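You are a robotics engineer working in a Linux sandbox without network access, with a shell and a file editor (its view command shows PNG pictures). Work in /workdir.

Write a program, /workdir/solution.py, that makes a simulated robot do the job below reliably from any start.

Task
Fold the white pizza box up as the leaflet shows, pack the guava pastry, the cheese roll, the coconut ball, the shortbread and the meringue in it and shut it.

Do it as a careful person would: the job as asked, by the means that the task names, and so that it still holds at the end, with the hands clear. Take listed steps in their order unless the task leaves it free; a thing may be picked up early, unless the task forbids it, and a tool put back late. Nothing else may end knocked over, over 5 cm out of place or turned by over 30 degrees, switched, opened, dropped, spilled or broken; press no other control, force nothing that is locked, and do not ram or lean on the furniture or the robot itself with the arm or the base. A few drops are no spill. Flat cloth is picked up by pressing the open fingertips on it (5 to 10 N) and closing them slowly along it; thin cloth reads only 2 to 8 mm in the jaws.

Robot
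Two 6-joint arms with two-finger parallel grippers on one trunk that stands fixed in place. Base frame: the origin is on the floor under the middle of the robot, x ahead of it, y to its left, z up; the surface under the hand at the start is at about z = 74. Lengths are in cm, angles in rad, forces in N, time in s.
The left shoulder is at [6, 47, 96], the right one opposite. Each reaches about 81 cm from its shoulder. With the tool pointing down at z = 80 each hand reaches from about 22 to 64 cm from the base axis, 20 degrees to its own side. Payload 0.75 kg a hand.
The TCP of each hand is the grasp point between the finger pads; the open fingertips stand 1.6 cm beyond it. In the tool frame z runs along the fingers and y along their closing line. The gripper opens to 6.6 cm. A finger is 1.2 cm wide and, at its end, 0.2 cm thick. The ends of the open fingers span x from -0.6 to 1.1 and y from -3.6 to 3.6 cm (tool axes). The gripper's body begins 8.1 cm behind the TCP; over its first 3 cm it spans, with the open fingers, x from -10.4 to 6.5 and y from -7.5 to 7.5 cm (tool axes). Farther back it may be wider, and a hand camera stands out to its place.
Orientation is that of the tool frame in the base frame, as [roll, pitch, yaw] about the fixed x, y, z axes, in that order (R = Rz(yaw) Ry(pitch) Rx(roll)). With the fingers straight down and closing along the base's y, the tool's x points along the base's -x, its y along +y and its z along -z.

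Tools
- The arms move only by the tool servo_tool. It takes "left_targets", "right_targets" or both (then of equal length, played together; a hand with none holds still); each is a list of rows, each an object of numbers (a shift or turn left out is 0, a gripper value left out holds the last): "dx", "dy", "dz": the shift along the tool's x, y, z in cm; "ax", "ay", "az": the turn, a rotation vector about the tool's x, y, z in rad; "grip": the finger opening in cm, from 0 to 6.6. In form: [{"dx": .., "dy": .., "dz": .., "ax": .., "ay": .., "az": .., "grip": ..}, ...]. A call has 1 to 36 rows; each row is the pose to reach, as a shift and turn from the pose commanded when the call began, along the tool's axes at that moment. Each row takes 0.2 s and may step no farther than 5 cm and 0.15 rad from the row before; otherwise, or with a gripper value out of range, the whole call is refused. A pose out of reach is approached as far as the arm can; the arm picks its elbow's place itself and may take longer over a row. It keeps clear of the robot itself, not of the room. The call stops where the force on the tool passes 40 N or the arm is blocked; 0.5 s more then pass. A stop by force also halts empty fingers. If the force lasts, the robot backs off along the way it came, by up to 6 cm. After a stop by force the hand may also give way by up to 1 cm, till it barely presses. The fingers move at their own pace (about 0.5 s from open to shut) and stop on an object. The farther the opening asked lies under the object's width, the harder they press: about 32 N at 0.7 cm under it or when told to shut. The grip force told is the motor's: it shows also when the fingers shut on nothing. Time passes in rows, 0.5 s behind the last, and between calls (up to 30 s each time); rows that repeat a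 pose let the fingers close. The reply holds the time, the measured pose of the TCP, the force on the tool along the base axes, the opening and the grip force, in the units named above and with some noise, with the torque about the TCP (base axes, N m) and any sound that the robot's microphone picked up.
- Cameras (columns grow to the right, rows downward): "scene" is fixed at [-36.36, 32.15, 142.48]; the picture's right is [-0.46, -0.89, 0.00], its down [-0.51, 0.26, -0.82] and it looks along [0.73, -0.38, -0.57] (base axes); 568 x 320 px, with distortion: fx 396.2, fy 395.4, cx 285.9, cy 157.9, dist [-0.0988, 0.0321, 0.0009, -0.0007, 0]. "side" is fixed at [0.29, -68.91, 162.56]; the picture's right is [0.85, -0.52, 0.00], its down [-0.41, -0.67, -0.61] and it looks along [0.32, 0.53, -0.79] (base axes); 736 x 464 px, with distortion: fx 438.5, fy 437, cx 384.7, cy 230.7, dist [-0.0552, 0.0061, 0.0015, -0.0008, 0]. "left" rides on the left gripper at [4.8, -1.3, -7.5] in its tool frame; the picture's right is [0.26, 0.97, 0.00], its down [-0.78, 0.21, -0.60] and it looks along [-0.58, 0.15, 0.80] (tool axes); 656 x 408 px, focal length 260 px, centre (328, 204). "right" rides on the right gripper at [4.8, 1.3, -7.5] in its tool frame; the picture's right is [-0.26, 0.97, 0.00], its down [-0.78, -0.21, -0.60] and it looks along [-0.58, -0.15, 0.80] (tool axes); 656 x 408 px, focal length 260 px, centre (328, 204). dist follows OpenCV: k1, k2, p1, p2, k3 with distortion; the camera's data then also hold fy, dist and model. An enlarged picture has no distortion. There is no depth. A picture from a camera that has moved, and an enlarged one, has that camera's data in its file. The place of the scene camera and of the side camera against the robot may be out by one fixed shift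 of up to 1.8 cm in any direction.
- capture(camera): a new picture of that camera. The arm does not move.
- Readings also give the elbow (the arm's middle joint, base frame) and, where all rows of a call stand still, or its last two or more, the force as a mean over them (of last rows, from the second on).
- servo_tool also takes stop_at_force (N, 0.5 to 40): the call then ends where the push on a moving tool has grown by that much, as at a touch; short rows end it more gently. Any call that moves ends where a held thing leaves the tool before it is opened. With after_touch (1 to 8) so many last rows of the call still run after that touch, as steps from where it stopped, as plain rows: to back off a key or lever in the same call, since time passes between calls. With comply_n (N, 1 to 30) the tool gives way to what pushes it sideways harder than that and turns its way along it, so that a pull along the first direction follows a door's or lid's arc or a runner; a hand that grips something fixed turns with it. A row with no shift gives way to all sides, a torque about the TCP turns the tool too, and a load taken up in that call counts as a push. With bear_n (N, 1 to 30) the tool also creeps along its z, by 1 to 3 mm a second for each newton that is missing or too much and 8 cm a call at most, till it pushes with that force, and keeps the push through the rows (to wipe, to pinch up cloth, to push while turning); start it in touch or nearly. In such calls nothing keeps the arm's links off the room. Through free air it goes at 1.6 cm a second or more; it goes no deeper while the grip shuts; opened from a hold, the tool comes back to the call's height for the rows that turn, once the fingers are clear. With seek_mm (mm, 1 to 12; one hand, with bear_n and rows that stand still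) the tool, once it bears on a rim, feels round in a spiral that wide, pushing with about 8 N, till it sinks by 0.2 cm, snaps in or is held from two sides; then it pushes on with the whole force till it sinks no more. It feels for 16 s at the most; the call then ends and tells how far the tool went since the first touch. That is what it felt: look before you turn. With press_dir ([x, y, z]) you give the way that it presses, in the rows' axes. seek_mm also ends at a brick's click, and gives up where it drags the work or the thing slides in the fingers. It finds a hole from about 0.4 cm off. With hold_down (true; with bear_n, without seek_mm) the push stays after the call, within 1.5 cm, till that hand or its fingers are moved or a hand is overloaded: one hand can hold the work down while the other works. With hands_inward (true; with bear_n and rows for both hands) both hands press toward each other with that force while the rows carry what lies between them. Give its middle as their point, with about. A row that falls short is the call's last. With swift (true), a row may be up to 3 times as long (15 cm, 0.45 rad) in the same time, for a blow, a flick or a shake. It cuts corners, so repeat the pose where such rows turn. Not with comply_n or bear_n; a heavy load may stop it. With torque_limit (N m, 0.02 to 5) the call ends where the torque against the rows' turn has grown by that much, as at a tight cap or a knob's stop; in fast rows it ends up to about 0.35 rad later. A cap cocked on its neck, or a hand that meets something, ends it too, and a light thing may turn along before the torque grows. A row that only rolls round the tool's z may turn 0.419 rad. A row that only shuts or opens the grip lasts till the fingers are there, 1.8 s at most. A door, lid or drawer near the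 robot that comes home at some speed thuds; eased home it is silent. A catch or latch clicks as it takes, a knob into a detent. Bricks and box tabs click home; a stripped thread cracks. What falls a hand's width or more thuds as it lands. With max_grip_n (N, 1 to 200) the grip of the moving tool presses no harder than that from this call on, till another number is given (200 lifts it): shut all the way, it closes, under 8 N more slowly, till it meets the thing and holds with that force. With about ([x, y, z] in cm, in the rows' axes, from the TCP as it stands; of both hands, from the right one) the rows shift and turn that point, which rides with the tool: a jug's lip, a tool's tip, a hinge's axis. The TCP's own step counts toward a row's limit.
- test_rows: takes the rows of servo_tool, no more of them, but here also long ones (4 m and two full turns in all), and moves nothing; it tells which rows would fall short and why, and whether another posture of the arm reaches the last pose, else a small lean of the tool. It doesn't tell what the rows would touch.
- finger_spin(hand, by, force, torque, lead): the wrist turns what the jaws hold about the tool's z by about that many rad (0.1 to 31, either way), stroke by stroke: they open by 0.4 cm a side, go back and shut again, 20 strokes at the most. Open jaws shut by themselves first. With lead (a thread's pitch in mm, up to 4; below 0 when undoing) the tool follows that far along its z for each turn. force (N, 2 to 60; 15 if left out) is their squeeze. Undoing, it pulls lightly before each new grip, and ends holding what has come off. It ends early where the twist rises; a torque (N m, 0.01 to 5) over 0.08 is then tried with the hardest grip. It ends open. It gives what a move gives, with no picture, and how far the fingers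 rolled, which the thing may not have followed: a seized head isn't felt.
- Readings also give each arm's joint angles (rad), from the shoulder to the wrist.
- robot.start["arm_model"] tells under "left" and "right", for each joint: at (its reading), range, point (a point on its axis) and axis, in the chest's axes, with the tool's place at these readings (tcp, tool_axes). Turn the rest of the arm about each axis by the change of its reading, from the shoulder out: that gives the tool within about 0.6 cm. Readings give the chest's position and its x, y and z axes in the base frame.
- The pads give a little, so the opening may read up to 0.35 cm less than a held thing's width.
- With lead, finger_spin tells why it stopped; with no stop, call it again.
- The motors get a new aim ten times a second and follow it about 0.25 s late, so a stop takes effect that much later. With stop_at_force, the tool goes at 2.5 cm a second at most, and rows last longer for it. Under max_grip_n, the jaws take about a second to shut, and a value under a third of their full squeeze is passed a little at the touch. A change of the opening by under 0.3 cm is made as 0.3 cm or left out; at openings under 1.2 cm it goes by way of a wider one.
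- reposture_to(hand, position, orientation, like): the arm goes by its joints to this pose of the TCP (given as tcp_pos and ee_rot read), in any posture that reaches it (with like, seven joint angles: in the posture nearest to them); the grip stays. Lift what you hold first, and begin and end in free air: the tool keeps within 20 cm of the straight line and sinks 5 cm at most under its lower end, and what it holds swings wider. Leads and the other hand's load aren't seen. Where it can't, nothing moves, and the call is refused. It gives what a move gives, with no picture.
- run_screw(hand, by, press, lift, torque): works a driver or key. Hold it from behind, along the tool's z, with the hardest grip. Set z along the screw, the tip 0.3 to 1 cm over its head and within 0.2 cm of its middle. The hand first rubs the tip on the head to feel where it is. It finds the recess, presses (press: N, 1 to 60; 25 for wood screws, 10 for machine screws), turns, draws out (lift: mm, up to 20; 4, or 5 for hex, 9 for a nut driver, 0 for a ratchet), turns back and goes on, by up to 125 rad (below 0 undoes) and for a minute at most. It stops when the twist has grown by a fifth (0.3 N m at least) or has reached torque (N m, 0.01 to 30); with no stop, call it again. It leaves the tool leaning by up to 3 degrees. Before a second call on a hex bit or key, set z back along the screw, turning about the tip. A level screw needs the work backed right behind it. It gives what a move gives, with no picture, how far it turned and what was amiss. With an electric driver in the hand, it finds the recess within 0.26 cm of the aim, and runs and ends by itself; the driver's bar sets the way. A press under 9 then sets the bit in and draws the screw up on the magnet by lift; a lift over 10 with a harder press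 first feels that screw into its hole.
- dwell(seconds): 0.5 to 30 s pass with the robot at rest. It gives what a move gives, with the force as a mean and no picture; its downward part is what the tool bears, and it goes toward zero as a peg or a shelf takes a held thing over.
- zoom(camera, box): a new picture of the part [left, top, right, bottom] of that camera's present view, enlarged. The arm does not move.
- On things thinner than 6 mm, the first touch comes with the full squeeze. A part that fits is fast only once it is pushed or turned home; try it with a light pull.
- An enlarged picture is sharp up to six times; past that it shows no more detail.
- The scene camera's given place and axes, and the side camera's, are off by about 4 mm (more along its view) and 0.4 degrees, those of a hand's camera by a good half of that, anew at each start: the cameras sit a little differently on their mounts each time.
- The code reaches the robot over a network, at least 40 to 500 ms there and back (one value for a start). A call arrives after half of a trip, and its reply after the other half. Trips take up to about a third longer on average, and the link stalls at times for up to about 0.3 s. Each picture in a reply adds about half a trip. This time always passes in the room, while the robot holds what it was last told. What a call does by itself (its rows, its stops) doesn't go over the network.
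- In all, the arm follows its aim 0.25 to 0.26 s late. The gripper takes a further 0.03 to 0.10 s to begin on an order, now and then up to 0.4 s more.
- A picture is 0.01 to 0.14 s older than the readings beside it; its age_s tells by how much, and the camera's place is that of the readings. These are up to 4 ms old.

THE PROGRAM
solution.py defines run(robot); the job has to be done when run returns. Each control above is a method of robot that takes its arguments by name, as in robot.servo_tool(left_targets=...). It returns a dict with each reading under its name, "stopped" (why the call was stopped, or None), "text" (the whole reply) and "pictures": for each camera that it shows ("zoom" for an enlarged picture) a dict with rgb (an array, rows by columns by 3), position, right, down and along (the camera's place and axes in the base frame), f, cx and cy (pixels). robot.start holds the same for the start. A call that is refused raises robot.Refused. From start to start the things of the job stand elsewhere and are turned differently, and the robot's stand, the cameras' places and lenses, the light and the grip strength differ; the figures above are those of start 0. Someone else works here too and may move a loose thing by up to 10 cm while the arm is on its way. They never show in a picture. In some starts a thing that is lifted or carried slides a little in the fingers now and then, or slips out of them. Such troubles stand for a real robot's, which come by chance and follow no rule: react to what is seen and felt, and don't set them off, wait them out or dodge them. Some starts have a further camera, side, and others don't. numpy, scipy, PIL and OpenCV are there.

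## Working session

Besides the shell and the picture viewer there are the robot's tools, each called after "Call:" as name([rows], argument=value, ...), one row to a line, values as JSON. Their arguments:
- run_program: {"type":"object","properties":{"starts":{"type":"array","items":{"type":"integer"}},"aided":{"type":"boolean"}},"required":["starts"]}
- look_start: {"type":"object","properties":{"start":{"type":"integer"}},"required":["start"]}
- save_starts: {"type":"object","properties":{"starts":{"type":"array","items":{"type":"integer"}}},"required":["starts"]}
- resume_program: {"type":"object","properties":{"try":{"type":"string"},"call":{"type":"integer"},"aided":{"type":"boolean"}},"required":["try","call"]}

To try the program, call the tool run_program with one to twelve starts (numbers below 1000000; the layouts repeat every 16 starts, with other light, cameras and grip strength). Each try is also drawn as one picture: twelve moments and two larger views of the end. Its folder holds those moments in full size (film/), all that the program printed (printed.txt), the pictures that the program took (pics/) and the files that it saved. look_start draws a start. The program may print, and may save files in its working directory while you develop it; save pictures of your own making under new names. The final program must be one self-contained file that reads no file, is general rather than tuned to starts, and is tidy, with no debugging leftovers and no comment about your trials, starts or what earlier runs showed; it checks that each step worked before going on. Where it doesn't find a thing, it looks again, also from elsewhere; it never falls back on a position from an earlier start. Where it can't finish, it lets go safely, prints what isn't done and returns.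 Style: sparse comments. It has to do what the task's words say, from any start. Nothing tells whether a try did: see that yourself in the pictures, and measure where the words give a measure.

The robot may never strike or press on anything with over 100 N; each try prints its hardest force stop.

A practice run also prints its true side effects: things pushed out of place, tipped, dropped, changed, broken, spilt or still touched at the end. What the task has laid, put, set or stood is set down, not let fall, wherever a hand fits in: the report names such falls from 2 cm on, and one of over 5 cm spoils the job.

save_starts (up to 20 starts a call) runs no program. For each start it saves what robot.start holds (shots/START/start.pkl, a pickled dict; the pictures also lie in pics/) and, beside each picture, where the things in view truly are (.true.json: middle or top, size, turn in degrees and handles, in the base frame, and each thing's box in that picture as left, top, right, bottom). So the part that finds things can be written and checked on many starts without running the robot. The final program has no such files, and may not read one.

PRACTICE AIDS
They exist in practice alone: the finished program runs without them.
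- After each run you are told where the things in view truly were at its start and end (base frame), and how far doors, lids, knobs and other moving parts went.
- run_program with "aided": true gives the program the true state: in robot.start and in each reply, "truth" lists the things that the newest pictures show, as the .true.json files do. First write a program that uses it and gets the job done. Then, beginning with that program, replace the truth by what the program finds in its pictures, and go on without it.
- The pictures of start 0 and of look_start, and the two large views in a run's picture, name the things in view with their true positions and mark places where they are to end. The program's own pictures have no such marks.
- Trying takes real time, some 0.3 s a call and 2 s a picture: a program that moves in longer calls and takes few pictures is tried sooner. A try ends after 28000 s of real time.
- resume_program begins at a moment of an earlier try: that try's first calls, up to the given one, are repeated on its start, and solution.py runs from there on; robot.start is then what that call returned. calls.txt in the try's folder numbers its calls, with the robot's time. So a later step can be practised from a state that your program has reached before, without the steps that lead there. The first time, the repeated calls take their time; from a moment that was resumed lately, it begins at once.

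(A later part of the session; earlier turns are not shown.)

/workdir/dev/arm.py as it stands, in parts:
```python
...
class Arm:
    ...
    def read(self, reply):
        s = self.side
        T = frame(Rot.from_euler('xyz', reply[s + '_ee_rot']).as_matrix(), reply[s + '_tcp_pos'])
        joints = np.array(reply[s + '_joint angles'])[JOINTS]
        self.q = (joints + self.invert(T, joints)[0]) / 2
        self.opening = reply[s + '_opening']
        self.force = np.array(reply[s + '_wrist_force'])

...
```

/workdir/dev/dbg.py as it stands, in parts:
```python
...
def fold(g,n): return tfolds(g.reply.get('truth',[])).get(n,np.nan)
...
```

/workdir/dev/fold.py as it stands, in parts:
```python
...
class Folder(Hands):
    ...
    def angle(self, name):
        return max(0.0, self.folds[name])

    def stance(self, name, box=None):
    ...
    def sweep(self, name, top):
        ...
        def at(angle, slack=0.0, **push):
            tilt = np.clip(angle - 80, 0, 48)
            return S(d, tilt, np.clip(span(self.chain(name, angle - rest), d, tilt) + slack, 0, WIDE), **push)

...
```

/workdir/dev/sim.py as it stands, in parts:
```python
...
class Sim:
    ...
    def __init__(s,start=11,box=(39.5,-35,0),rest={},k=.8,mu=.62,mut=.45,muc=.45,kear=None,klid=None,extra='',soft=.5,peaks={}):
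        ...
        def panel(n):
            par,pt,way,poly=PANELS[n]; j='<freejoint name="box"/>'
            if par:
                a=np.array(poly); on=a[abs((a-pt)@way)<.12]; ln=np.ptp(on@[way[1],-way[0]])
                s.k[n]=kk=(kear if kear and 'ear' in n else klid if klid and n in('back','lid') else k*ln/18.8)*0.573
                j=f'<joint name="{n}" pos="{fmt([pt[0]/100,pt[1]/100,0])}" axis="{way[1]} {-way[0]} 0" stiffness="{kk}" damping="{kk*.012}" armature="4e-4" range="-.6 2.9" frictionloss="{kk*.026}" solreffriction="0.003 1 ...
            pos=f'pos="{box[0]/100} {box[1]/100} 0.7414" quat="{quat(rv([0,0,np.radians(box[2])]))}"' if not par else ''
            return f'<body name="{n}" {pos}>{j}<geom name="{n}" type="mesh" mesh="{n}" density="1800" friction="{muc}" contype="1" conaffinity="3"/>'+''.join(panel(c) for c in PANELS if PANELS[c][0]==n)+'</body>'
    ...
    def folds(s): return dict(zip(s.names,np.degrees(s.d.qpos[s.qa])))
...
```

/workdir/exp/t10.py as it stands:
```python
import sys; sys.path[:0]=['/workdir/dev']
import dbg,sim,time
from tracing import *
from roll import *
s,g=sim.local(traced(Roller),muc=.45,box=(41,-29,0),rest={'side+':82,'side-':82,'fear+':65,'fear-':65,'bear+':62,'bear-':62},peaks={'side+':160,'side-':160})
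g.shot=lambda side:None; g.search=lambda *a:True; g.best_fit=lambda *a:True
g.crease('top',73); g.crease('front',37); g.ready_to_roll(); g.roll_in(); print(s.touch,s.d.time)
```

```bash
cd /workdir; python - <<'EOF'
s=open('/workdir/dev/fold.py').read()
s=s.replace("return max(0.0, self.folds[name])\n","return max(0.0, self.folds[name] + self.folds['inner'] * (name == 'top'))\n")
s=s.replace("tilt = np.clip(angle - 80, 0, 48)","tilt = np.clip(angle - (68 if name == 'top' else 80), 0, 48)")
open('/workdir/dev/fold.py','w').write(s)
s=open('/workdir/dev/sim.py').read()
s=s.replace("else k*ln/18.8)*0.573","else k*ln/18.8*(1.25 if n=='inner' else 1))*0.573")
open('/workdir/dev/sim.py','w').write(s)
EOF
python exp/t10.py 2>&1 | grep -vE "^(press|close |tilt )" | cut -c1-200 | sed 's/bear[+-]=[0-9]* *//g; s/fear-=[0-9]* *//; s/side-=[0-9]* *//; s/ F(.*) w/ w/' | tail -50
```

```text
up        #7 t15 r (-0.0 19.8 7.4) (-0.0 13.2 7.4) e(-0.0 0.0 0.2) w6.60/0 box(41.0 -29.1 0.1 0.0 0.0) top=16 side+=82 fear+=65 
up        #13 t28 r (-0.0 20.0 7.3) (-0.0 13.4 7.3) e(-0.0 0.0 0.0) w6.60/0 box(40.9 -29.2 0.1 0.0 0.0) top=23 side+=82 fear+=65 
up        #19 t41 r (-0.0 19.7 7.3) (-0.0 13.1 7.3) e(-0.0 0.0 0.0) w6.60/0 box(40.9 -29.2 0.2 0.0 0.0) top=41 side+=82 fear+=65 
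sweep 2.4 133 #21 t48 r (-0.1 13.1 1.7) (-0.1 11.9 0.4) e(-0.1 -0.1 -0.0) w1.74/0 box(40.9 -29.2 0.2 0.0 0.0) top=128 inner=10 side+=83 fear+=80 
up        #22 t53 r (0.0 18.7 7.3) (-0.0 12.1 7.3) e(-0.0 0.0 0.0) w6.60/0 box(40.9 -29.4 0.3 0.0 0.0) top=64 side+=83 fear+=64 
flatten 4.3 #24 t59 r (-0.2 11.5 1.7) (-0.2 10.2 0.4) e(-0.2 0.1 -0.0) w1.82/0 box(40.8 -29.7 0.5 0.0 0.0) top=144 inner=10 side+=84 fear+=88 
up        #25 t63 r (0.0 16.8 7.3) (-0.0 10.2 7.3) e(-0.0 0.0 0.0) w6.60/0 box(40.8 -29.7 0.5 0.0 0.0) top=74 side+=84 fear+=58 
up        #32 t79 r (-0.0 15.8 10.3) (-0.0 9.2 10.3) e(-0.0 -0.0 -0.0) w6.60/0 box(40.8 -29.8 0.5 0.0 0.0) front=22 top=74 side+=71 fear+=63 
up        #38 t93 r (-0.0 14.5 10.3) (-0.0 7.9 10.3) e(-0.0 -0.0 -0.0) w6.60/0 box(40.8 -29.8 0.6 0.0 0.0) front=38 top=64 side+=71 fear+=64 
shifted   #43 t104 r (8.2 -3.0 7.8) (14.8 -3.0 7.8) e(0.0 -0.0 0.0) w6.60/0 box(34.6 -21.1 0.3 0.0 0.0) front=32 top=64 side+=82 fear+=73 
learn     #46 t112 l (1.2 17.9 21.0) (-5.4 17.9 20.8) e(-0.1 -0.1 -0.1) w6.60/0 box(34.6 -21.1 0.3 0.0 0.0) front=32 top=64 side+=82 fear+=73 
learn     #49 t117 l (-2.9 16.1 15.5) (-5.2 10.0 16.6) e(-0.0 0.1 0.0) w6.60/0 box(34.6 -21.1 0.3 0.0 0.0) front=32 top=64 side+=82 fear+=73 
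learn     #50 t120 l (-6.6 9.3 12.4) (-1.4 6.7 15.4) e(-0.0 -0.0 -0.1) w6.60/0 box(34.6 -21.1 0.3 0.0 0.0) front=32 top=64 side+=82 fear+=73 
learn     #51 t125 l (-1.8 13.2 12.3) (-8.3 12.9 11.2) e(-0.0 0.0 -0.2) w6.60/0 box(34.6 -21.1 0.3 0.0 0.0) front=32 top=64 side+=82 fear+=73 
learn     #52 t128 l (-3.5 9.4 13.3) (-6.5 14.6 10.5) e(-0.0 0.0 -0.1) w6.60/0 box(34.6 -21.1 0.3 0.0 0.0) front=32 top=64 side+=81 fear+=73 
learn     #53 t131 l (-1.9 9.3 12.9) (-8.2 8.7 11.0) e(-0.0 0.0 -0.0) w6.60/0 box(34.6 -21.1 0.3 0.0 0.0) front=32 top=64 side+=81 fear+=73 
raised    #57 t142 r (3.9 10.6 0.8) (3.9 7.7 0.3) e(-0.1 0.2 0.0) w2.91/0 box(34.7 -21.1 0.2 0.0 0.0) front=83 top=62 side+=75 fear+=97 
tilted    #58 t146 r (3.9 10.9 4.0) (3.9 7.5 0.4) e(-0.1 0.1 -0.0) w4.91/0 box(34.6 -21.2 0.2 0.0 0.0) front=85 top=62 side+=76 fear+=99 
near      #59 t148 l (-5.5 11.4 12.4) (-5.5 11.4 12.4) e(-0.0 0.0 -0.0) w-0.00/0 box(34.6 -21.2 0.2 0.0 0.0) front=85 top=62 side+=76 fear+=98 
poke 85   #60 t151 l (-5.6 5.4 5.9) (-5.6 5.4 5.9) e(-0.1 -0.0 0.0) w-0.01/0 box(34.6 -21.2 0.2 0.0 0.0) front=86 top=84 inner=3 side+=85 fear+=105 
dither 98 #61 t153 l (-5.5 5.3 5.8) (-5.5 5.3 5.8) e(-0.0 -0.1 0.1) w-0.00/0 box(34.6 -21.2 0.2 0.0 0.0) front=85 top=86 inner=3 side+=88 fear+=89 
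dither 102 #62 t155 l (-5.5 5.3 5.7) (-5.5 5.3 5.7) e(-0.0 -0.1 0.2) w-0.00/0 box(34.6 -21.2 0.2 0.0 0.0) front=85 top=88 inner=3 side+=88 fear+=89 
dither 106 #63 t156 l (-5.5 5.3 5.5) (-5.5 5.3 5.5) e(-0.0 -0.1 0.2) w-0.01/0 box(34.6 -21.2 0.2 0.0 0.0) front=85 top=90 inner=3 side+=88 fear+=89 
dither 110 #64 t158 l (-5.5 5.3 5.4) (-5.5 5.3 5.4) e(0.0 -0.1 0.2) w-0.01/0 box(34.6 -21.3 0.2 0.0 0.0) front=85 top=92 inner=3 side+=89 fear+=89 
dither 112 #65 t160 l (-5.5 5.2 5.3) (-5.5 5.2 5.3) e(0.0 -0.1 0.3) w-0.01/0 box(34.6 -21.3 0.2 0.0 0.0) front=85 top=93 inner=4 side+=89 fear+=89 
poke 120  #66 t161 l (-5.5 5.4 4.2) (-5.5 5.4 4.2) e(0.0 -0.2 0.5) w-0.01/0 box(34.6 -21.3 0.2 0.0 0.0) front=86 top=97 inner=15 side+=90 fear+=89 
regrasp   #67 t165 r (4.0 9.7 0.8) (4.0 4.4 0.8) e(-0.0 0.0 -0.0) w5.35/0 box(34.6 -21.3 0.1 0.0 0.0) front=87 top=98 inner=15 side+=90 fear+=89 
poke 140  #68 t167 l (-5.5 6.0 2.9) (-5.5 6.0 2.9) e(0.0 -0.0 0.3) w-0.01/0 box(34.6 -21.1 0.0 0.0 0.0) front=88 top=99 inner=35 side+=90 fear+=89 
closing   #69 t168 r (4.1 9.6 0.7) (4.0 6.3 0.7) e(0.0 -0.1 -0.2) w3.28/6 box(34.5 -21.2 -1.1 0.5 2.0) front=88 top=99 inner=49 back=-3 side+=90 fear+=89 
left off  #70 t170 l (-8.1 9.4 10.6) (-8.1 9.4 10.6) e(-0.0 0.0 -0.0) w0.00/0 box(34.5 -21.1 -0.7 0.5 2.0) front=88 top=99 inner=49 back=-2 side+=90 fear+=89 bea
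squeezed  #76 t175 r (4.0 9.6 1.0) (4.0 8.7 0.9) e(0.0 -0.1 0.0) w0.86/32 box(34.6 -21.2 -0.1 0.4 2.0) front=89 top=98 inner=83 side+=90 fear+=89 
free      #77 t177 r (4.0 12.8 10.3) (4.0 6.2 10.3) e(-0.0 0.0 0.0) w6.60/0 box(34.6 -21.3 -0.0 0.0 0.0) front=89 top=98 inner=83 side+=90 fear+=89 
{('leftpalm', 'rightcam'): np.float64(3.0)} 180.1000000004959
```

Call:
run_program(starts=[11,8,3,5], aided=true)

```text
start 11: the program ran to its end; ended at 195 s after 85 calls; force stops 0; side effects: none; picture: runs/035_start11/film.png
truly, at the start (base frame, cm): white pizza box middle [42.0, -26.5, 74.1], turned 168.0 degrees; guava pastry middle [40.4, 18.2, 75.4], turned -109.0 degrees; white pizza box inside top [42.0, -26.6, 74.3], turned 168.0 degrees; cheese roll middle [37.8, 10.2, 75.5], turned -109.0 degrees; coconut ball middle [48.4, 14.8, 75.8], turned -114.0 degrees; shortbread middle [47.8, 5.9, 75.3], turned -114.0 degrees; meringue middle [56.3, 11.3, 75.9], turned -112.0 degrees; white pizza box right front ear middle [31.2, -11.8, 74.1], turned to -0.0 degrees (shut 90.0, open 0.0); white pizza box right side middle [28.7, -23.8, 74.1], turned to 0.0 degrees (shut 90.0, open 0.0); white pizza box front wall middle [44.5, -14.6, 74.1], turned to -0.0 degrees (shut 90.0, open 0.0); white pizza box wall top middle [45.0, -12.0, 74.1], turned to -0.0 degrees (shut 90.0, open 0.0); white pizza box inner wall middle [45.5, -9.3, 74.1], turned to 0.0 degrees (shut 90.0, open 0.0); baking sheet middle [46.7, 10.9, 74.4], turned -113.0 degrees; white pizza box right back ear middle [26.3, -35.5, 74.1], turned to 0.0 degrees (shut 90.0, open 0.0); white pizza box back wall middle [39.6, -38.3, 74.1], turned to -0.0 degrees (shut 90.0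, open 0.0); white pizza box left front ear middle [57.8, -17.2, 74.1], turned to -0.0 degrees (shut 90.0, open 0.0)
truly, at the end (base frame, cm): white pizza box middle [43.5, -29.2, 74.1], turned 180.0 degrees; guava pastry middle [40.4, 18.2, 75.4], turned -109.0 degrees; white pizza box inside top [43.5, -29.3, 74.3], turned 180.0 degrees; cheese roll middle [37.8, 10.2, 75.5], turned -109.0 degrees; coconut ball middle [48.4, 14.8, 75.8], turned -114.0 degrees; shortbread middle [47.8, 5.9, 75.3], turned -114.0 degrees; meringue middle [56.3, 11.3, 75.9], turned -112.0 degrees; white pizza box right side middle [31.8, -29.2, 76.5], turned to 77.0 degrees (shut 90.0, open 0.0); white pizza box right front ear middle [31.6, -16.9, 76.5], turned to -2.9 degrees (shut 90.0, open 0.0); white pizza box right back ear middle [31.6, -41.2, 76.5], turned to -2.9 degrees (shut 90.0, open 0.0); baking sheet middle [46.7, 10.9, 74.4], turned -113.0 degrees; white pizza box front wall middle [43.5, -17.1, 74.2], turned to 0.1 degrees (shut 90.0, open 0.0); white pizza box back wall middle [43.5, -41.2, 74.1], turned to 0.0 degrees (shut 90.0, open 0.0); white pizza box wall top middle [43.5, -14.4, 74.2], turned to -0.0 degrees (shut 90.0, open 0.0); white pizza box left front ear middle [53.2, -18.5, 77.4], turned to 62.9 degrees (shut 90.0, open 0.0); white pizza box inner wall middle [43.5, -11.7, 74.2], turned to -0.0 degrees (shut 90.0, open 0.0)
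truly, parts that move: white pizza box right front ear turns from 90 (shut) to 0 (open) degrees: -0 at the start, -14 to 0.2 on the way, -2.9 at the end; white pizza box right side turns from 90 (shut) to 0 (open) degrees: 0 at the start, 0 to 140.6 on the way, 77 at the end; white pizza box front wall turns from 90 (shut) to 0 (open) degrees: -0 at the start, -0 to 0.2 on the way, 0.1 at the end; white pizza box wall top turns from 90 (shut) to 0 (open) degrees: -0 at the start, -0 to -0 on the way, -0 at the end; white pizza box inner wall turns from 90 (shut) to 0 (open) degrees: 0 at the start, 0 to 0 on the way, -0 at the end; white pizza box right back ear turns from 90 (shut) to 0 (open) degrees: 0 at the start, -14.3 to 0.3 on the way, -2.9 at the end; white pizza box back wall turns from 90 (shut) to 0 (open) degrees: -0 at the start, -0 to 0.1 on the way, 0 at the end; white pizza box left front ear turns from 90 (shut) to 0 (open) degrees: -0 at the start, -20.3 to 122.8 on the way, 62.9 at the end

start 8: the program ran to its end; ended at 148 s after 74 calls; force stops 0; side effects: none; picture: runs/035_start8/film.png
truly, at the start (base frame, cm): white pizza box middle [43.4, -13.2, 74.1], turned -178.0 degrees; guava pastry middle [43.5, 31.8, 75.4], turned 164.0 degrees; white pizza box inside top [43.4, -13.4, 74.3], turned -178.0 degrees; cheese roll middle [35.3, 33.9, 75.5], turned 164.0 degrees; coconut ball middle [40.5, 23.6, 75.8], turned 159.0 degrees; shortbread middle [31.5, 23.7, 75.3], turned 159.0 degrees; meringue middle [37.4, 15.5, 75.9], turned 161.0 degrees; white pizza box right front ear middle [29.4, -1.5, 74.1], turned to -0.0 degrees (shut 90.0, open 0.0); white pizza box front wall middle [43.0, -1.1, 74.1],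 turned to -0.0 degrees (shut 90.0, open 0.0); white pizza box right side middle [29.9, -13.7, 74.1], turned to 0.0 degrees (shut 90.0, open 0.0); white pizza box wall top middle [42.9, 1.6, 74.1], turned to -0.0 degrees (shut 90.0, open 0.0); white pizza box inner wall middle [42.8, 4.3, 74.1], turned to 0.0 degrees (shut 90.0, open 0.0); white pizza box right back ear middle [30.3, -25.7, 74.1], turned to 0.0 degrees (shut 90.0, open 0.0); white pizza box back wall middle [43.9, -25.3, 74.1], turned to -0.0 degrees (shut 90.0, open 0.0); white pizza box left front ear middle [56.5, -0.5, 74.1], turned to -0.0 degrees (shut 90.0, open 0.0); white pizza box left side middle [57.0, -12.7, 74.1], turned to 0.0 degrees (shut 90.0, open 0.0)
truly, at the end (base frame, cm): white pizza box middle [36.6, -29.3, 74.1], turned -174.0 degrees; guava pastry middle [43.5, 31.8, 75.4], turned 164.0 degrees; white pizza box inside top [36.6, -29.5, 74.3], turned -174.0 degrees; cheese roll middle [35.3, 33.9, 75.5], turned 164.0 degrees; coconut ball middle [40.5, 23.6, 75.8], turned 159.0 degrees; shortbread middle [31.5, 23.7, 75.3], turned 159.0 degrees; meringue middle [37.4, 15.5, 75.9], turned 161.0 degrees; white pizza box left side middle [50.1, -28.0, 74.2], turned to 0.1 degrees (shut 90.0, open 0.0); white pizza box left front ear middle [48.9, -15.8, 74.2], turned to 0.1 degrees (shut 90.0, open 0.0); white pizza box left back ear middle [51.2, -39.9, 74.2], turned to 0.5 degrees (shut 90.0, open 0.0); white pizza box front wall middle [35.4, -17.3, 74.2], turned to 0.0 degrees (shut 90.0, open 0.0); white pizza box back wall middle [37.7, -41.3, 74.2], turned to 0.0 degrees (shut 90.0, open 0.0); white pizza box wall top middle [35.1, -14.5, 74.2], turned to 0.0 degrees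 (shut 90.0, open 0.0); white pizza box inner wall middle [34.9, -11.9, 74.2], turned to 0.0 degrees (shut 90.0, open 0.0); leaflet middle [73.7, -20.5, 87.3], turned -98.0 degrees; white pizza box left lid wing middle [51.4, -51.9, 74.2], turned to 0.0 degrees (shut 90.0, open 0.0)
truly, parts that move: white pizza box right front ear turns from 90 (shut) to 0 (open) degrees: -0 at the start, -0 to -0 on the way, -0 at the end; white pizza box front wall turns from 90 (shut) to 0 (open) degrees: -0 at the start, -0 to 0.1 on the way, 0 at the end; white pizza box right side turns from 90 (shut) to 0 (open) degrees: 0 at the start, 0 to 0.2 on the way, 0.2 at the end; white pizza box wall top turns from 90 (shut) to 0 (open) degrees: -0 at the start, -0 to -0 on the way, 0 at the end; white pizza box inner wall turns from 90 (shut) to 0 (open) degrees: 0 at the start, 0 to 0 on the way, 0 at the end; white pizza box right back ear turns from 90 (shut) to 0 (open) degrees: 0 at the start, 0 to 0.3 on the way, 0.3 at the end; white pizza box back wall turns from 90 (shut) to 0 (open) degrees: -0 at the start, -0 to 0.1 on the way, 0 at the end; white pizza box left front ear turns from 90 (shut) to 0 (open) degrees: -0 at the start, -0 to 0.1 on the way, 0.1 at the end

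start 3: the program ran to its end; ended at 169 s after 76 calls; force stops 0; side effects: none; picture: runs/035_start3/film.png
truly, at the start (base frame, cm): white pizza box middle [34.3, -25.3, 74.1], turned -166.0 degrees; guava pastry middle [36.3, 13.4, 75.4], turned -40.0 degrees; white pizza box inside top [34.3, -25.4, 74.3], turned -166.0 degrees; cheese roll middle [42.9, 8.1, 75.5], turned -40.0 degrees; coconut ball middle [42.4, 19.6, 75.8], turned -45.0 degrees; shortbread middle [50.5, 15.9, 75.3], turned -45.0 degrees; meringue middle [48.5, 25.8, 75.9], turned -43.0 degrees; white pizza box front wall middle [31.4, -13.5, 74.1], turned to -0.0 degrees (shut 90.0, open 0.0); white pizza box left front ear middle [44.5, -10.1, 74.1], turned to -0.0 degrees (shut 90.0, open 0.0); white pizza box wall top middle [30.7, -10.9, 74.1], turned to -0.0 degrees (shut 90.0, open 0.0); white pizza box left side middle [47.4, -22.0, 74.1], turned to 0.0 degrees (shut 90.0, open 0.0); white pizza box inner wall middle [30.1, -8.3, 74.1], turned to 0.0 degrees (shut 90.0, open 0.0); baking sheet middle [45.4, 16.7, 74.4], turned -44.0 degrees; white pizza box back wall middle [37.1, -37.0, 74.1], turned to -0.0 degrees (shut 90.0, open 0.0); white pizza box right front ear middle [18.2, -16.6, 74.1], turned to -0.0 degrees (shut 90.0, open 0.0); white pizza box left back ear middle [50.3, -33.7, 74.1], turned to 0.0 degrees (shut 90.0, open 0.0)
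truly, at the end (base frame, cm): white pizza box middle [29.3, -26.9, 74.1], turned -162.0 degrees; guava pastry middle [36.3, 13.4, 75.4], turned -40.0 degrees; white pizza box inside top [29.4, -27.0, 74.3], turned -162.0 degrees; cheese roll middle [42.9, 8.1, 75.5], turned -40.0 degrees; coconut ball middle [42.4, 19.6, 75.8], turned -45.0 degrees; shortbread middle [50.5, 15.9, 75.3], turned -45.0 degrees; meringue middle [48.5, 25.8, 75.9], turned -43.0 degrees; white pizza box left side middle [42.3, -22.8, 74.2], turned to 0.1 degrees (shut 90.0, open 0.0); white pizza box left front ear middle [38.6, -11.1, 74.2], turned to 0.2 degrees (shut 90.0, open 0.0); white pizza box left back ear middle [45.9, -34.2, 74.2], turned to 0.4 degrees (shut 90.0, open 0.0); white pizza box front wall middle [25.7, -15.3, 74.2], turned to 0.1 degrees (shut 90.0, open 0.0); white pizza box back wall middle [33.0, -38.4, 74.2], turned to 0.0 degrees (shut 90.0, open 0.0); white pizza box wall top middle [24.9, -12.7, 74.2], turned to -0.0 degrees (shut 90.0, open 0.0); white pizza box inner wall middle [24.1, -10.2, 74.2], turned to -0.0 degrees (shut 90.0, open 0.0); leaflet middle [67.1, -29.3, 87.3], turned -92.0 degrees; white pizza box left lid wing middle [48.5, -45.9, 74.2], turned to 0.1 degrees (shut 90.0, open 0.0)
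truly, parts that move: white pizza box front wall turns from 90 (shut) to 0 (open) degrees: -0 at the start, -0 to 0.2 on the way, 0.1 at the end; white pizza box left front ear turns from 90 (shut) to 0 (open) degrees: -0 at the start, -0 to 0.2 on the way, 0.2 at the end; white pizza box wall top turns from 90 (shut) to 0 (open) degrees: -0 at the start, -0 to -0 on the way, -0 at the end; white pizza box left side turns from 90 (shut) to 0 (open) degrees: 0 at the start, 0 to 0.7 on the way, 0.1 at the end; white pizza box inner wall turns from 90 (shut) to 0 (open) degrees: 0 at the start, 0 to 0 on the way, -0 at the end; white pizza box back wall turns from 90 (shut) to 0 (open) degrees: -0 at the start, -0 to 0.1 on the way, 0 at the end; white pizza box right front ear turns from 90 (shut) to 0 (open) degrees: -0 at the start, -0 to -0 on the way, -0 at the end; white pizza box left back ear turns from 90 (shut) to 0 (open) degrees: 0 at the start, 0 to 0.4 on the way, 0.4 at the end

start 5: the program ran to its end; ended at 174 s after 75 calls; force stops 0; side effects: none; picture: runs/035_start5/film.png
truly, at the start (base frame, cm): white pizza box middle [37.7, -28.2, 74.1], turned -170.0 degrees; guava pastry middle [42.3, 21.3, 75.4], turned -165.0 degrees; white pizza box inside top [37.7, -28.4, 74.3], turned -170.0 degrees; cheese roll middle [34.2, 18.8, 75.5], turned -165.0 degrees; coconut ball middle [43.9, 12.7, 75.8], turned -170.0 degrees; shortbread middle [36.2, 8.2, 75.3], turned -170.0 degrees; meringue middle [45.5, 4.2, 75.9], turned -168.0 degrees; white pizza box front wall middle [35.7, -16.3, 74.1], turned to -0.0 degrees (shut 90.0, open 0.0); white pizza box wall top middle [35.2, -13.6, 74.1], turned to -0.0 degrees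 (shut 90.0, open 0.0); white pizza box inner wall middle [34.8, -11.0, 74.1], turned to 0.0 degrees (shut 90.0, open 0.0); white pizza box left front ear middle [49.0, -13.9, 74.1], turned to -0.0 degrees (shut 90.0, open 0.0); white pizza box left side middle [51.1, -26.0, 74.1], turned to 0.0 degrees (shut 90.0, open 0.0); white pizza box right front ear middle [22.3, -18.4, 74.1], turned to -0.0 degrees (shut 90.0, open 0.0); white pizza box right side middle [24.3, -30.5, 74.1], turned to 0.0 degrees (shut 90.0, open 0.0); baking sheet middle [39.8, 11.9, 74.4], turned -169.0 degrees; white pizza box back wall middle [39.7, -40.1, 74.1], turned to -0.0 degrees (shut 90.0, open 0.0)
truly, at the end (base frame, cm): white pizza box middle [33.5, -29.5, 74.2], turned -164.0 degrees; guava pastry middle [42.3, 21.3, 75.4], turned -165.0 degrees; white pizza box inside top [33.6, -29.6, 74.3], turned -164.0 degrees; cheese roll middle [34.2, 18.8, 75.5], turned -165.0 degrees; coconut ball middle [43.9, 12.7, 75.8], turned -170.0 degrees; shortbread middle [36.2, 8.2, 75.3], turned -170.0 degrees; meringue middle [45.5, 4.2, 75.9], turned -168.0 degrees; white pizza box left side middle [46.5, -25.7, 74.2], turned to -0.0 degrees (shut 90.0, open 0.0); white pizza box left front ear middle [43.1, -13.9, 74.2], turned to 0.3 degrees (shut 90.0, open 0.0); white pizza box left back ear middle [49.9, -37.2, 74.2], turned to 0.4 degrees (shut 90.0, open 0.0); white pizza box front wall middle [30.2, -17.8, 74.2], turned to 0.1 degrees (shut 90.0, open 0.0); white pizza box back wall middle [36.9, -41.1, 74.2], turned to -0.0 degrees (shut 90.0, open 0.0); white pizza box wall top middle [29.4, -15.2, 74.2], turned to -0.0 degrees (shut 90.0, open 0.0); white pizza box inner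 wall middle [28.6, -12.6, 74.2], turned to -0.0 degrees (shut 90.0, open 0.0); leaflet middle [68.3, -38.7, 87.3], turned -83.0 degrees; white pizza box left lid wing middle [52.3, -49.0, 74.2], turned to 0.1 degrees (shut 90.0, open 0.0)
truly, parts that move: white pizza box front wall turns from 90 (shut) to 0 (open) degrees: -0 at the start, -0 to 0.2 on the way, 0.1 at the end; white pizza box wall top turns from 90 (shut) to 0 (open) degrees: -0 at the start, -0 to -0 on the way, -0 at the end; white pizza box inner wall turns from 90 (shut) to 0 (open) degrees: 0 at the start, 0 to 0 on the way, -0 at the end; white pizza box left front ear turns from 90 (shut) to 0 (open) degrees: -0 at the start, -0 to 0.3 on the way, 0.3 at the end; white pizza box left side turns from 90 (shut) to 0 (open) degrees: 0 at the start, 0 to 0.6 on the way, -0 at the end; white pizza box right front ear turns from 90 (shut) to 0 (open) degrees: -0 at the start, -0 to -0 on the way, -0 at the end; white pizza box right side turns from 90 (shut) to 0 (open) degrees: 0 at the start, 0 to 0.2 on the way, 0.2 at the end; white pizza box back wall turns from 90 (shut) to 0 (open) degrees: -0 at the start, -0 to 0.1 on the way, -0 at the end
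```

```bash
cd /workdir; for r in 8 3 5; do echo == $r; grep -v survey runs/035_start$r/log.txt | cut -c1-200 | sed -n '6,18p'; done; echo == 11; grep -v survey runs/035_start11/log.txt | cut -c1-200 | sed -n '7,90p'
```

```text
== 8
   ok r #10 n256 s1.00 u7 at(41.9 -12.3 3.3) off(-1.5 0.9 1.3) 
   ok r #12 n123 s0.99 u2 at(42.0 -12.4 3.2) off(-1.4 0.8 1.2) 
   ok r #14 n53 s1.00 u0 at(42.1 -12.4 3.1) off(-1.3 0.8 1.1) 
shifted   #16 t37 r (2.6 3.5 6.6) (2.6 -3.1 6.5) e(-0.4 0.2 -0.2) F(0 -0 -5) w6.60/0 box(42.4 -29.4 2.0 0.0 0.0) 
   ok r #17 n48 s1.00 u0 at(41.4 -28.6 2.5) off(-1.0 0.8 0.5) 
   ok r #19 n109 s0.94 u0 at(41.4 -28.5 2.5) off(-1.0 0.9 0.5) 
press     #20 t46 r (9.4 0.0 0.3) (15.8 -0.0 0.1) e(0.4 -0.0 0.0) F(15 3 23) w6.45/0 box(42.2 -29.4 2.0 0.0 0.0) 
close     #21 t47 r (9.4 0.0 0.3) (15.8 -0.0 0.0) e(0.1 0.0 0.0) F(-1 -3 24) w6.39/10 box(42.2 -29.4 2.0 0.0 0.0) 
tilt      #22 t49 r (9.7 0.1 0.4) (13.6 0.0 1.2) e(-0.8 0.1 -0.3) F(0 -2 23) w4.02/0 box(42.5 -29.3 2.0 0.0 0.0) 
up        #23 t52 r (9.1 0.0 6.8) (15.7 0.0 6.7) e(-0.3 0.0 -0.5) F(1 1 -5) w6.58/0 box(41.8 -29.4 2.0 0.0 0.0) 
   ok r #25 n105 s0.94 u0 at(40.9 -28.5 3.0) off(-0.9 0.9 1.0) side+=1
press     #26 t57 r (9.3 -0.0 0.3) (15.8 -0.1 0.1) e(0.4 -0.0 0.0) F(14 2 23) w6.51/0 box(41.7 -29.4 2.0 0.0 0.0) 
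close     #27 t58 r (9.5 -0.0 0.3) (15.8 -0.1 -0.0) e(0.2 -0.0 0.0) F(3 -1 24) w6.31/9 box(41.7 -29.4 2.0 0.0 0.0) 
== 3
   ok r #10 n408 s0.98 u4 at(34.6 -26.4 12.0) off(0.3 -1.1 -2.0) 
   ok r #12 n91 s0.92 u0 at(34.6 -26.5 12.0) off(0.3 -1.2 -2.0) 
   ok r #14 n108 s0.94 u0 at(34.6 -26.5 11.9) off(0.3 -1.2 -2.1) 
press     #15 t33 r (9.3 0.0 0.1) (15.8 0.0 -0.2) e(0.4 0.0 -0.2) F(13 2 22) w6.48/0 box(34.1 -25.4 14.0 0.0 0.0) 
close     #16 t34 r (9.3 0.0 0.1) (15.7 0.0 -0.2) e(0.0 0.0 -0.2) F(-0 -2 22) w6.37/9 box(34.1 -25.4 14.0 0.0 0.0) 
tilt      #17 t36 r (9.4 0.0 0.2) (13.8 -0.0 1.2) e(-0.8 0.0 -0.4) F(1 -1 20) w4.56/0 box(34.1 -25.4 14.0 0.0 0.0) 
tilt      #18 t39 r (9.5 0.1 0.4) (11.3 0.0 1.3) e(-0.9 0.1 -0.7) F(3 3 14) w2.00/0 box(34.3 -25.3 14.0 0.0 0.0) 
up        #19 t43 r (9.3 -0.0 6.9) (15.9 -0.1 6.9) e(-0.1 -0.1 -0.4) F(-0 -1 -3) w6.56/0 box(33.7 -25.5 15.0 0.0 0.0) 
   ok r #21 n103 s0.94 u0 at(34.0 -26.7 12.8) off(0.3 -1.2 -2.2) side+=-0
press     #22 t48 r (9.3 0.0 0.1) (15.8 0.0 -0.1) e(0.3 0.0 -0.1) F(13 1 23) w6.53/0 box(33.6 -25.5 15.0 0.0 0.0) 
close     #23 t49 r (9.3 -0.0 0.1) (15.7 0.0 -0.2) e(0.0 0.0 -0.1) F(-2 -2 20) w6.48/9 box(33.6 -25.5 15.0 0.0 0.0) 
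tilt      #24 t51 r (9.3 -0.0 0.2) (13.8 -0.1 1.3) e(-0.8 -0.1 -0.4) F(0 0 19) w4.64/0 box(33.5 -25.5 14.0 0.0 0.0) 
tilt      #25 t54 r (9.5 0.0 0.4) (11.3 -0.0 1.4) e(-0.8 0.0 -0.7) F(5 2 10) w2.08/0 box(33.7 -25.5 14.0 0.0 0.0) 
== 5
   ok r #10 n403 s0.98 u2 at(38.1 -29.0 8.7) off(0.4 -0.8 -1.3) 
   ok r #12 n122 s0.95 u0 at(38.1 -29.0 8.7) off(0.4 -0.8 -1.3) 
   ok r #14 n108 s0.95 u0 at(38.1 -29.0 8.5) off(0.4 -0.8 -1.5) 
press     #15 t36 r (9.5 0.0 0.2) (15.9 0.0 -0.1) e(0.5 0.0 -0.1) F(17 3 22) w6.48/0 box(37.6 -28.2 10.0 0.0 0.0) 
close     #16 t37 r (9.5 0.1 0.2) (15.9 0.1 -0.1) e(0.2 0.1 -0.0) F(2 -1 23) w6.40/9 box(37.6 -28.2 10.0 0.0 0.0) 
tilt      #17 t39 r (9.5 0.1 0.3) (14.0 0.0 1.3) e(-0.8 0.0 -0.4) F(1 -0 21) w4.58/0 box(37.7 -28.2 10.0 0.0 0.0) 
tilt      #18 t41 r (9.7 0.1 0.4) (11.6 0.1 1.4) e(-0.7 0.1 -0.7) F(4 2 15) w2.09/0 box(38.0 -28.2 10.0 0.0 0.0) 
up        #19 t46 r (9.5 0.1 6.8) (16.1 0.1 6.7) e(-0.1 0.1 -0.5) F(-0 0 -4) w6.57/0 box(37.3 -28.4 11.0 0.0 0.0) 
   ok r #21 n104 s0.94 u0 at(37.8 -29.1 9.5) off(0.5 -0.7 -1.5) side+=-0
press     #22 t51 r (9.1 -0.1 0.2) (15.7 -0.1 -0.1) e(0.2 -0.1 -0.1) F(15 2 20) w6.57/0 box(37.2 -28.4 11.0 0.0 0.0) 
close     #23 t53 r (9.2 -0.1 0.2) (15.7 -0.1 -0.1) e(0.0 -0.1 -0.1) F(-2 -4 22) w6.48/9 box(37.1 -28.4 11.0 0.0 0.0) 
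tilt      #24 t55 r (9.3 -0.1 0.3) (13.6 -0.1 1.3) e(-0.9 -0.1 -0.4) F(-0 -2 17) w4.39/0 box(37.2 -28.3 10.0 0.0 0.0) 
tilt      #25 t58 r (9.5 0.0 0.4) (11.1 -0.0 1.3) e(-0.8 -0.0 -0.7) F(6 2 9) w1.84/0 box(37.4 -28.3 10.0 0.0 0.0) 
== 11
   ok r #12 n129 s0.94 u3 at(41.4 -26.5 -12.0) off(-0.6 -0.0 0.0) 
   ok r #14 n108 s0.94 u0 at(41.4 -26.5 -12.1) off(-0.6 0.0 -0.1) 
press     #15 t30 r (9.5 0.0 0.2) (15.9 -0.0 -0.0) e(0.5 0.0 -0.0) F(17 6 21) w6.48/0 box(41.9 -26.5 -11.0 0.0 0.0) 
close     #16 t30 r (9.5 0.0 0.2) (15.8 -0.0 -0.0) e(0.2 -0.0 -0.0) F(3 -2 23) w6.37/11 box(41.9 -26.5 -11.0 0.0 0.0) 
tilt      #17 t32 r (9.4 -0.0 0.3) (15.5 -0.1 1.7) e(-0.0 -0.1 -0.1) F(12 3 19) w6.23/11 box(41.9 -26.5 -12.0 0.0 0.0) side+=22
tilt      #18 t35 r (9.4 -0.1 0.3) (14.5 -0.1 3.2) e(-0.1 -0.1 -0.1) F(12 5 16) w5.90/6 box(41.8 -26.5 -12.0 0.0 0.0) side+=43
tilt      #19 t38 r (9.2 -0.1 0.4) (12.9 -0.1 4.4) e(-0.1 -0.1 -0.1) F(6 1 22) w5.44/4 box(41.7 -26.4 -12.0 0.0 0.0) side+=65
up        #20 t43 r (9.2 -0.1 6.7) (15.7 -0.0 6.7) e(-0.2 -0.0 -0.6) F(-1 -1 -4) w6.52/0 box(41.3 -26.4 -11.0 0.0 0.0) side+=31
   ok r #22 n81 s0.90 u1 at(40.8 -26.3 -11.8) off(-0.5 0.1 -0.8) side+=31
sweep 2.1 133 #23 t52 r (8.1 0.2 0.2) (9.1 0.2 1.3) e(-0.9 0.2 -0.2) F(-3 -1 25) w1.48/0 box(40.2 -26.0 -11.0 0.0 0.0) side+=131
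up        #24 t56 r (9.0 0.1 7.2) (15.6 0.1 7.2) e(-0.1 0.1 -0.1) F(1 1 -3) w6.59/0 box(40.3 -26.1 -11.0 0.1 0.0) side+=66
   ok r #26 n100 s0.90 u4 at(39.9 -26.0 -11.8) off(-0.4 0.1 -0.8) side+=67
sweep 4.2 147 #28 t67 r (6.9 -0.1 0.4) (8.4 -0.1 2.1) e(-0.0 -0.1 -0.1) F(7 -0 18) w2.34/2 box(40.3 -26.1 -11.0 0.0 0.0) side+=144 fear+=-20 bear+=-20
up        #29 t73 r (6.9 -0.1 7.2) (13.5 -0.1 7.2) e(-0.0 -0.1 -0.1) F(-1 0 -3) w6.55/0 box(39.8 -26.0 -11.0 0.0 0.0) side+=80 fear+=-6 bear+=-6
   NO r #31 n43 s0.50 u0 at(40.1 -26.0 -13.3) off(0.3 0.0 -2.3) side+=86!80 fear+=0!-6 bear+=0!-6
   NO r #31 n83 s0.63 u1 at(39.3 -26.0 -11.8) off(-0.5 0.0 -0.8) side+=81 fear+=0!-6 bear+=0!-6
   NO r #31 n73 s0.61 u3 at(39.0 -25.7 -12.7) off(-0.8 0.3 -1.7) side+=77!80 fear+=0!-6 bear+=0!-6
   ok r #33 n367 s0.95 u5 at(39.2 -25.8 -11.6) off(-0.6 0.2 -0.6) side+=79 bear+=0!-6
   ok r #35 n115 s0.73 u0 at(39.2 -25.9 -12.1) off(-0.6 0.1 -1.1) fear+=0!-6 bear+=0!-6
shifted   #38 t92 r (8.1 -3.0 7.4) (14.7 -3.0 7.3) e(-0.1 -0.0 -0.5) F(-1 -0 -4) w6.59/0 box(41.8 -28.9 0.0 0.0 0.0) side+=80 bear+=-6 fear+=-6
   ok r #39 n99 s0.76 u0 at(41.3 -28.9 -0.3) off(-0.5 0.0 -0.3) fear+=0!-6 bear+=0!-6
   ok r #41 n146 s0.96 u1 at(41.3 -29.0 -0.1) off(-0.5 -0.1 -0.1) 
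press     #42 t97 r (-15.9 0.0 -0.0) (-9.4 0.1 0.2) e(-0.5 0.1 -0.0) F(-12 -3 24) w6.48/0 box(41.8 -28.9 0.0 0.0 0.0) side+=80
close     #43 t98 r (-15.9 0.1 -0.0) (-9.4 0.1 0.2) e(-0.2 0.1 -0.0) F(-4 0 30) w6.44/11 box(41.8 -28.9 0.0 0.0 0.0) side+=80
tilt      #44 t100 r (-15.5 0.1 1.8) (-9.4 0.1 0.3) e(0.0 0.1 -0.1) F(-7 -2 20) w6.30/10 box(41.8 -28.9 0.0 0.0 0.0) side-=23 side+=80
tilt      #45 t102 r (-14.6 0.1 3.3) (-9.4 0.2 0.3) e(0.0 0.2 -0.1) F(-6 -0 20) w5.98/7 box(41.9 -28.9 0.0 0.0 0.0) side-=44 side+=80
tilt      #46 t104 r (-12.2 -0.2 3.0) (-9.9 -0.1 0.4) e(0.2 -0.2 -0.8) F(-5 0 10) w3.46/0 box(41.4 -29.2 0.0 0.0 0.0) side-=17 side+=80 fear+=-6
up        #47 t107 r (-16.0 -0.0 7.4) (-9.4 0.0 7.4) e(0.1 0.0 0.1) F(-0 -1 -4) w6.59/0 box(41.8 -29.1 0.0 0.1 0.0) side-=16 side+=80
   ok r #49 n136 s0.95 u0 at(41.2 -29.3 -0.4) off(-0.6 -0.2 -0.4) side-=17
press     #50 t112 r (-16.2 0.0 0.1) (-9.7 -0.1 0.2) e(-0.1 -0.0 -0.0) F(-3 1 29) w6.52/0 box(41.8 -29.1 0.0 0.0 0.0) side-=16 side+=80
close     #51 t112 r (-15.6 -0.0 0.2) (-9.7 -0.1 0.2) e(-0.0 -0.0 -0.0) F(-10 -4 30) w5.87/7 box(41.8 -29.1 0.0 0.0 0.0) side-=17 side+=80
tilt      #52 t114 r (-14.7 0.0 2.6) (-9.7 -0.0 0.3) e(-0.0 0.0 -0.0) F(-8 -2 26) w5.44/5 box(41.8 -29.1 0.0 0.0 0.0) side-=50 side+=80
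tilt      #53 t117 r (-12.8 0.1 3.9) (-9.7 0.1 0.4) e(-0.1 0.1 0.0) F(-6 0 24) w4.72/3 box(41.8 -29.1 0.0 0.0 0.0) side-=80 side+=80
up        #54 t120 r (-16.5 0.1 7.3) (-9.9 0.1 7.2) e(-0.1 0.1 -0.0) F(-1 -1 -5) w6.59/0 box(41.9 -29.1 0.0 0.0 0.0) side-=38 side+=80
   ok r #56 n201 s0.99 u3 at(41.3 -29.3 -0.4) off(-0.6 -0.2 -0.4) side-=38
sweep 2.5 133 #57 t128 r (-10.0 -0.0 1.6) (-8.9 -0.0 0.3) e(-0.3 -0.0 -0.2) F(-10 -2 21) w1.69/0 box(42.0 -29.1 0.0 0.0 0.0) side-=132 side+=80 fear+=-6
up        #58 t132 r (-15.3 0.0 7.3) (-8.7 0.0 7.3) e(-0.1 0.0 0.0) F(-1 -0 -4) w6.59/0 box(42.5 -28.9 0.0 0.0 0.0) side-=68 side+=80
   ok r #60 n152 s0.83 u1 at(42.0 -29.1 -0.5) off(-0.5 -0.2 -0.5) side-=67
sweep 4.2 147 #61 t141 r (-8.8 0.0 2.3) (-7.3 0.0 0.5) e(0.0 0.0 0.0) F(2 2 3) w2.30/2 box(42.5 -28.9 0.0 0.0 0.0) side-=141 fear-=-14 bear-=-14 side+=80 fear+=-6 stopped in row 33 (right hand): the h
up        #62 t145 r (-13.7 -0.4 7.1) (-7.1 -0.4 7.2) e(-0.1 -0.4 -0.1) F(0 -1 -4) w6.59/0 box(43.1 -29.0 0.0 0.0 0.0) side-=77 bear-=-3 fear-=-3 side+=80
   ok r #64 n133 s0.93 u3 at(42.5 -29.2 -0.4) off(-0.6 -0.2 -0.4) side-=76
   ok r #66 n66 s0.72 u1 at(42.7 -29.2 -0.7) off(-0.4 -0.2 -0.7) side+=82 fear+=0!-6 bear+=0!-6
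ear       #67 t157 r (8.1 7.6 0.5) (9.4 5.8 0.2) e(-0.4 0.1 -0.1) F(-12 -5 25) w2.23/0 box(43.1 -28.9 1.0 0.0 0.0) fear+=123 side+=66 bear+=-6 fear-=-3 side-=77
   NO r #69 n80 s0.41 u0 at(43.0 -29.3 -0.6) off(-0.5 -0.1 -0.6) side+=82!66 fear+=-2!63 bear+=0!-6
   ok r #69 n100 s0.77 u5 at(43.3 -29.3 -0.6) off(-0.2 -0.1 -0.6) side+=72!66 fear+=60 bear+=0!-6
   NO r #71 n55 s0.59 u1 at(43.3 -29.2 -1.5) off(-0.2 0.0 -1.5) side+=71!66 bear+=0!-6
   NO r #71 n55 s0.58 u1 at(43.3 -29.2 -1.5) off(-0.2 0.0 -1.5) side+=71!66 bear+=0!-6
   NO r #71 n55 s0.59 u1 at(43.3 -29.2 -1.5) off(-0.2 0.0 -1.5) side+=71!66 bear+=0!-6
   ok r #73 n422 s0.82 u2 at(42.8 -29.2 -0.4) off(-0.7 -0.0 -0.4) side+=70
   NO r #75 n63 s0.68 u1 at(43.2 -29.2 -1.2) off(-0.3 -0.0 -1.2) side+=69!66 bear+=0!-6
   NO r #75 n62 s0.68 u1 at(43.2 -29.2 -1.2) off(-0.3 -0.0 -1.2) side+=69!66 bear+=0!-6
   NO r #75 n62 s0.68 u0 at(43.2 -29.2 -1.3) off(-0.3 -0.0 -1.3) side+=69!66 bear+=0!-6
   ok r #77 n407 s0.85 u3 at(42.8 -29.2 -0.4) off(-0.7 -0.0 -0.4) side+=68
   NO r #79 n73 s0.68 u2 at(42.9 -29.3 -0.6) off(-0.6 -0.1 -0.6) side+=66 bear+=0!-6
   NO r #79 n73 s0.68 u2 at(42.9 -29.3 -0.5) off(-0.6 -0.1 -0.5) side+=66 bear+=0!-6
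   NO r #79 n70 s0.69 u1 at(42.9 -29.3 -0.6) off(-0.6 -0.1 -0.6) bear+=0!-6
   ok r #81 n433 s0.85 u1 at(42.8 -29.2 -0.4) off(-0.7 0.0 -0.4) 
   NO r #83 n75 s0.69 u1 at(42.9 -29.3 -0.5) off(-0.6 -0.1 -0.5) bear+=0!-6
   NO r #83 n75 s0.69 u1 at(42.9 -29.3 -0.5) off(-0.6 -0.1 -0.5) bear+=0!-6
   NO r #83 n75 s0.69 u1 at(42.9 -29.3 -0.5) off(-0.6 -0.1 -0.5) bear+=0!-6
   ok r #85 n428 s0.85 u0 at(42.8 -29.2 -0.5) off(-0.7 -0.0 -0.5) 
Traceback (most recent call last):
  File "/workdir/dev/tracing.py", line 21, in guard
    try: f()
         ~^^
  File "solution.py", line 9, in go
    for n in ('fear+','bear+','bear-','fear-'): g.tuck_ear(n)
                                                ~~~~~~~~~~^^^
  File "/workdir/dev/fold.py", line 207, in tuck_ear
    self.stand_over('right', lambda: at(self.box(), *arc[0], lift=7)[0])
    ~~~~~~~~~~~~~~~^^^^^^^^^^^^^^^^^^^^^^^^^^^^^^^^^^^^^^^^^^^^^^^^^^^^^
  File "/workdir/dev/hands.py", line 133, in stand_over
    raise Unfinished('the box does not stay in its place')
hands.Unfinished: the box does not stay in its place

end 09:22:20 348 cpu 21
```

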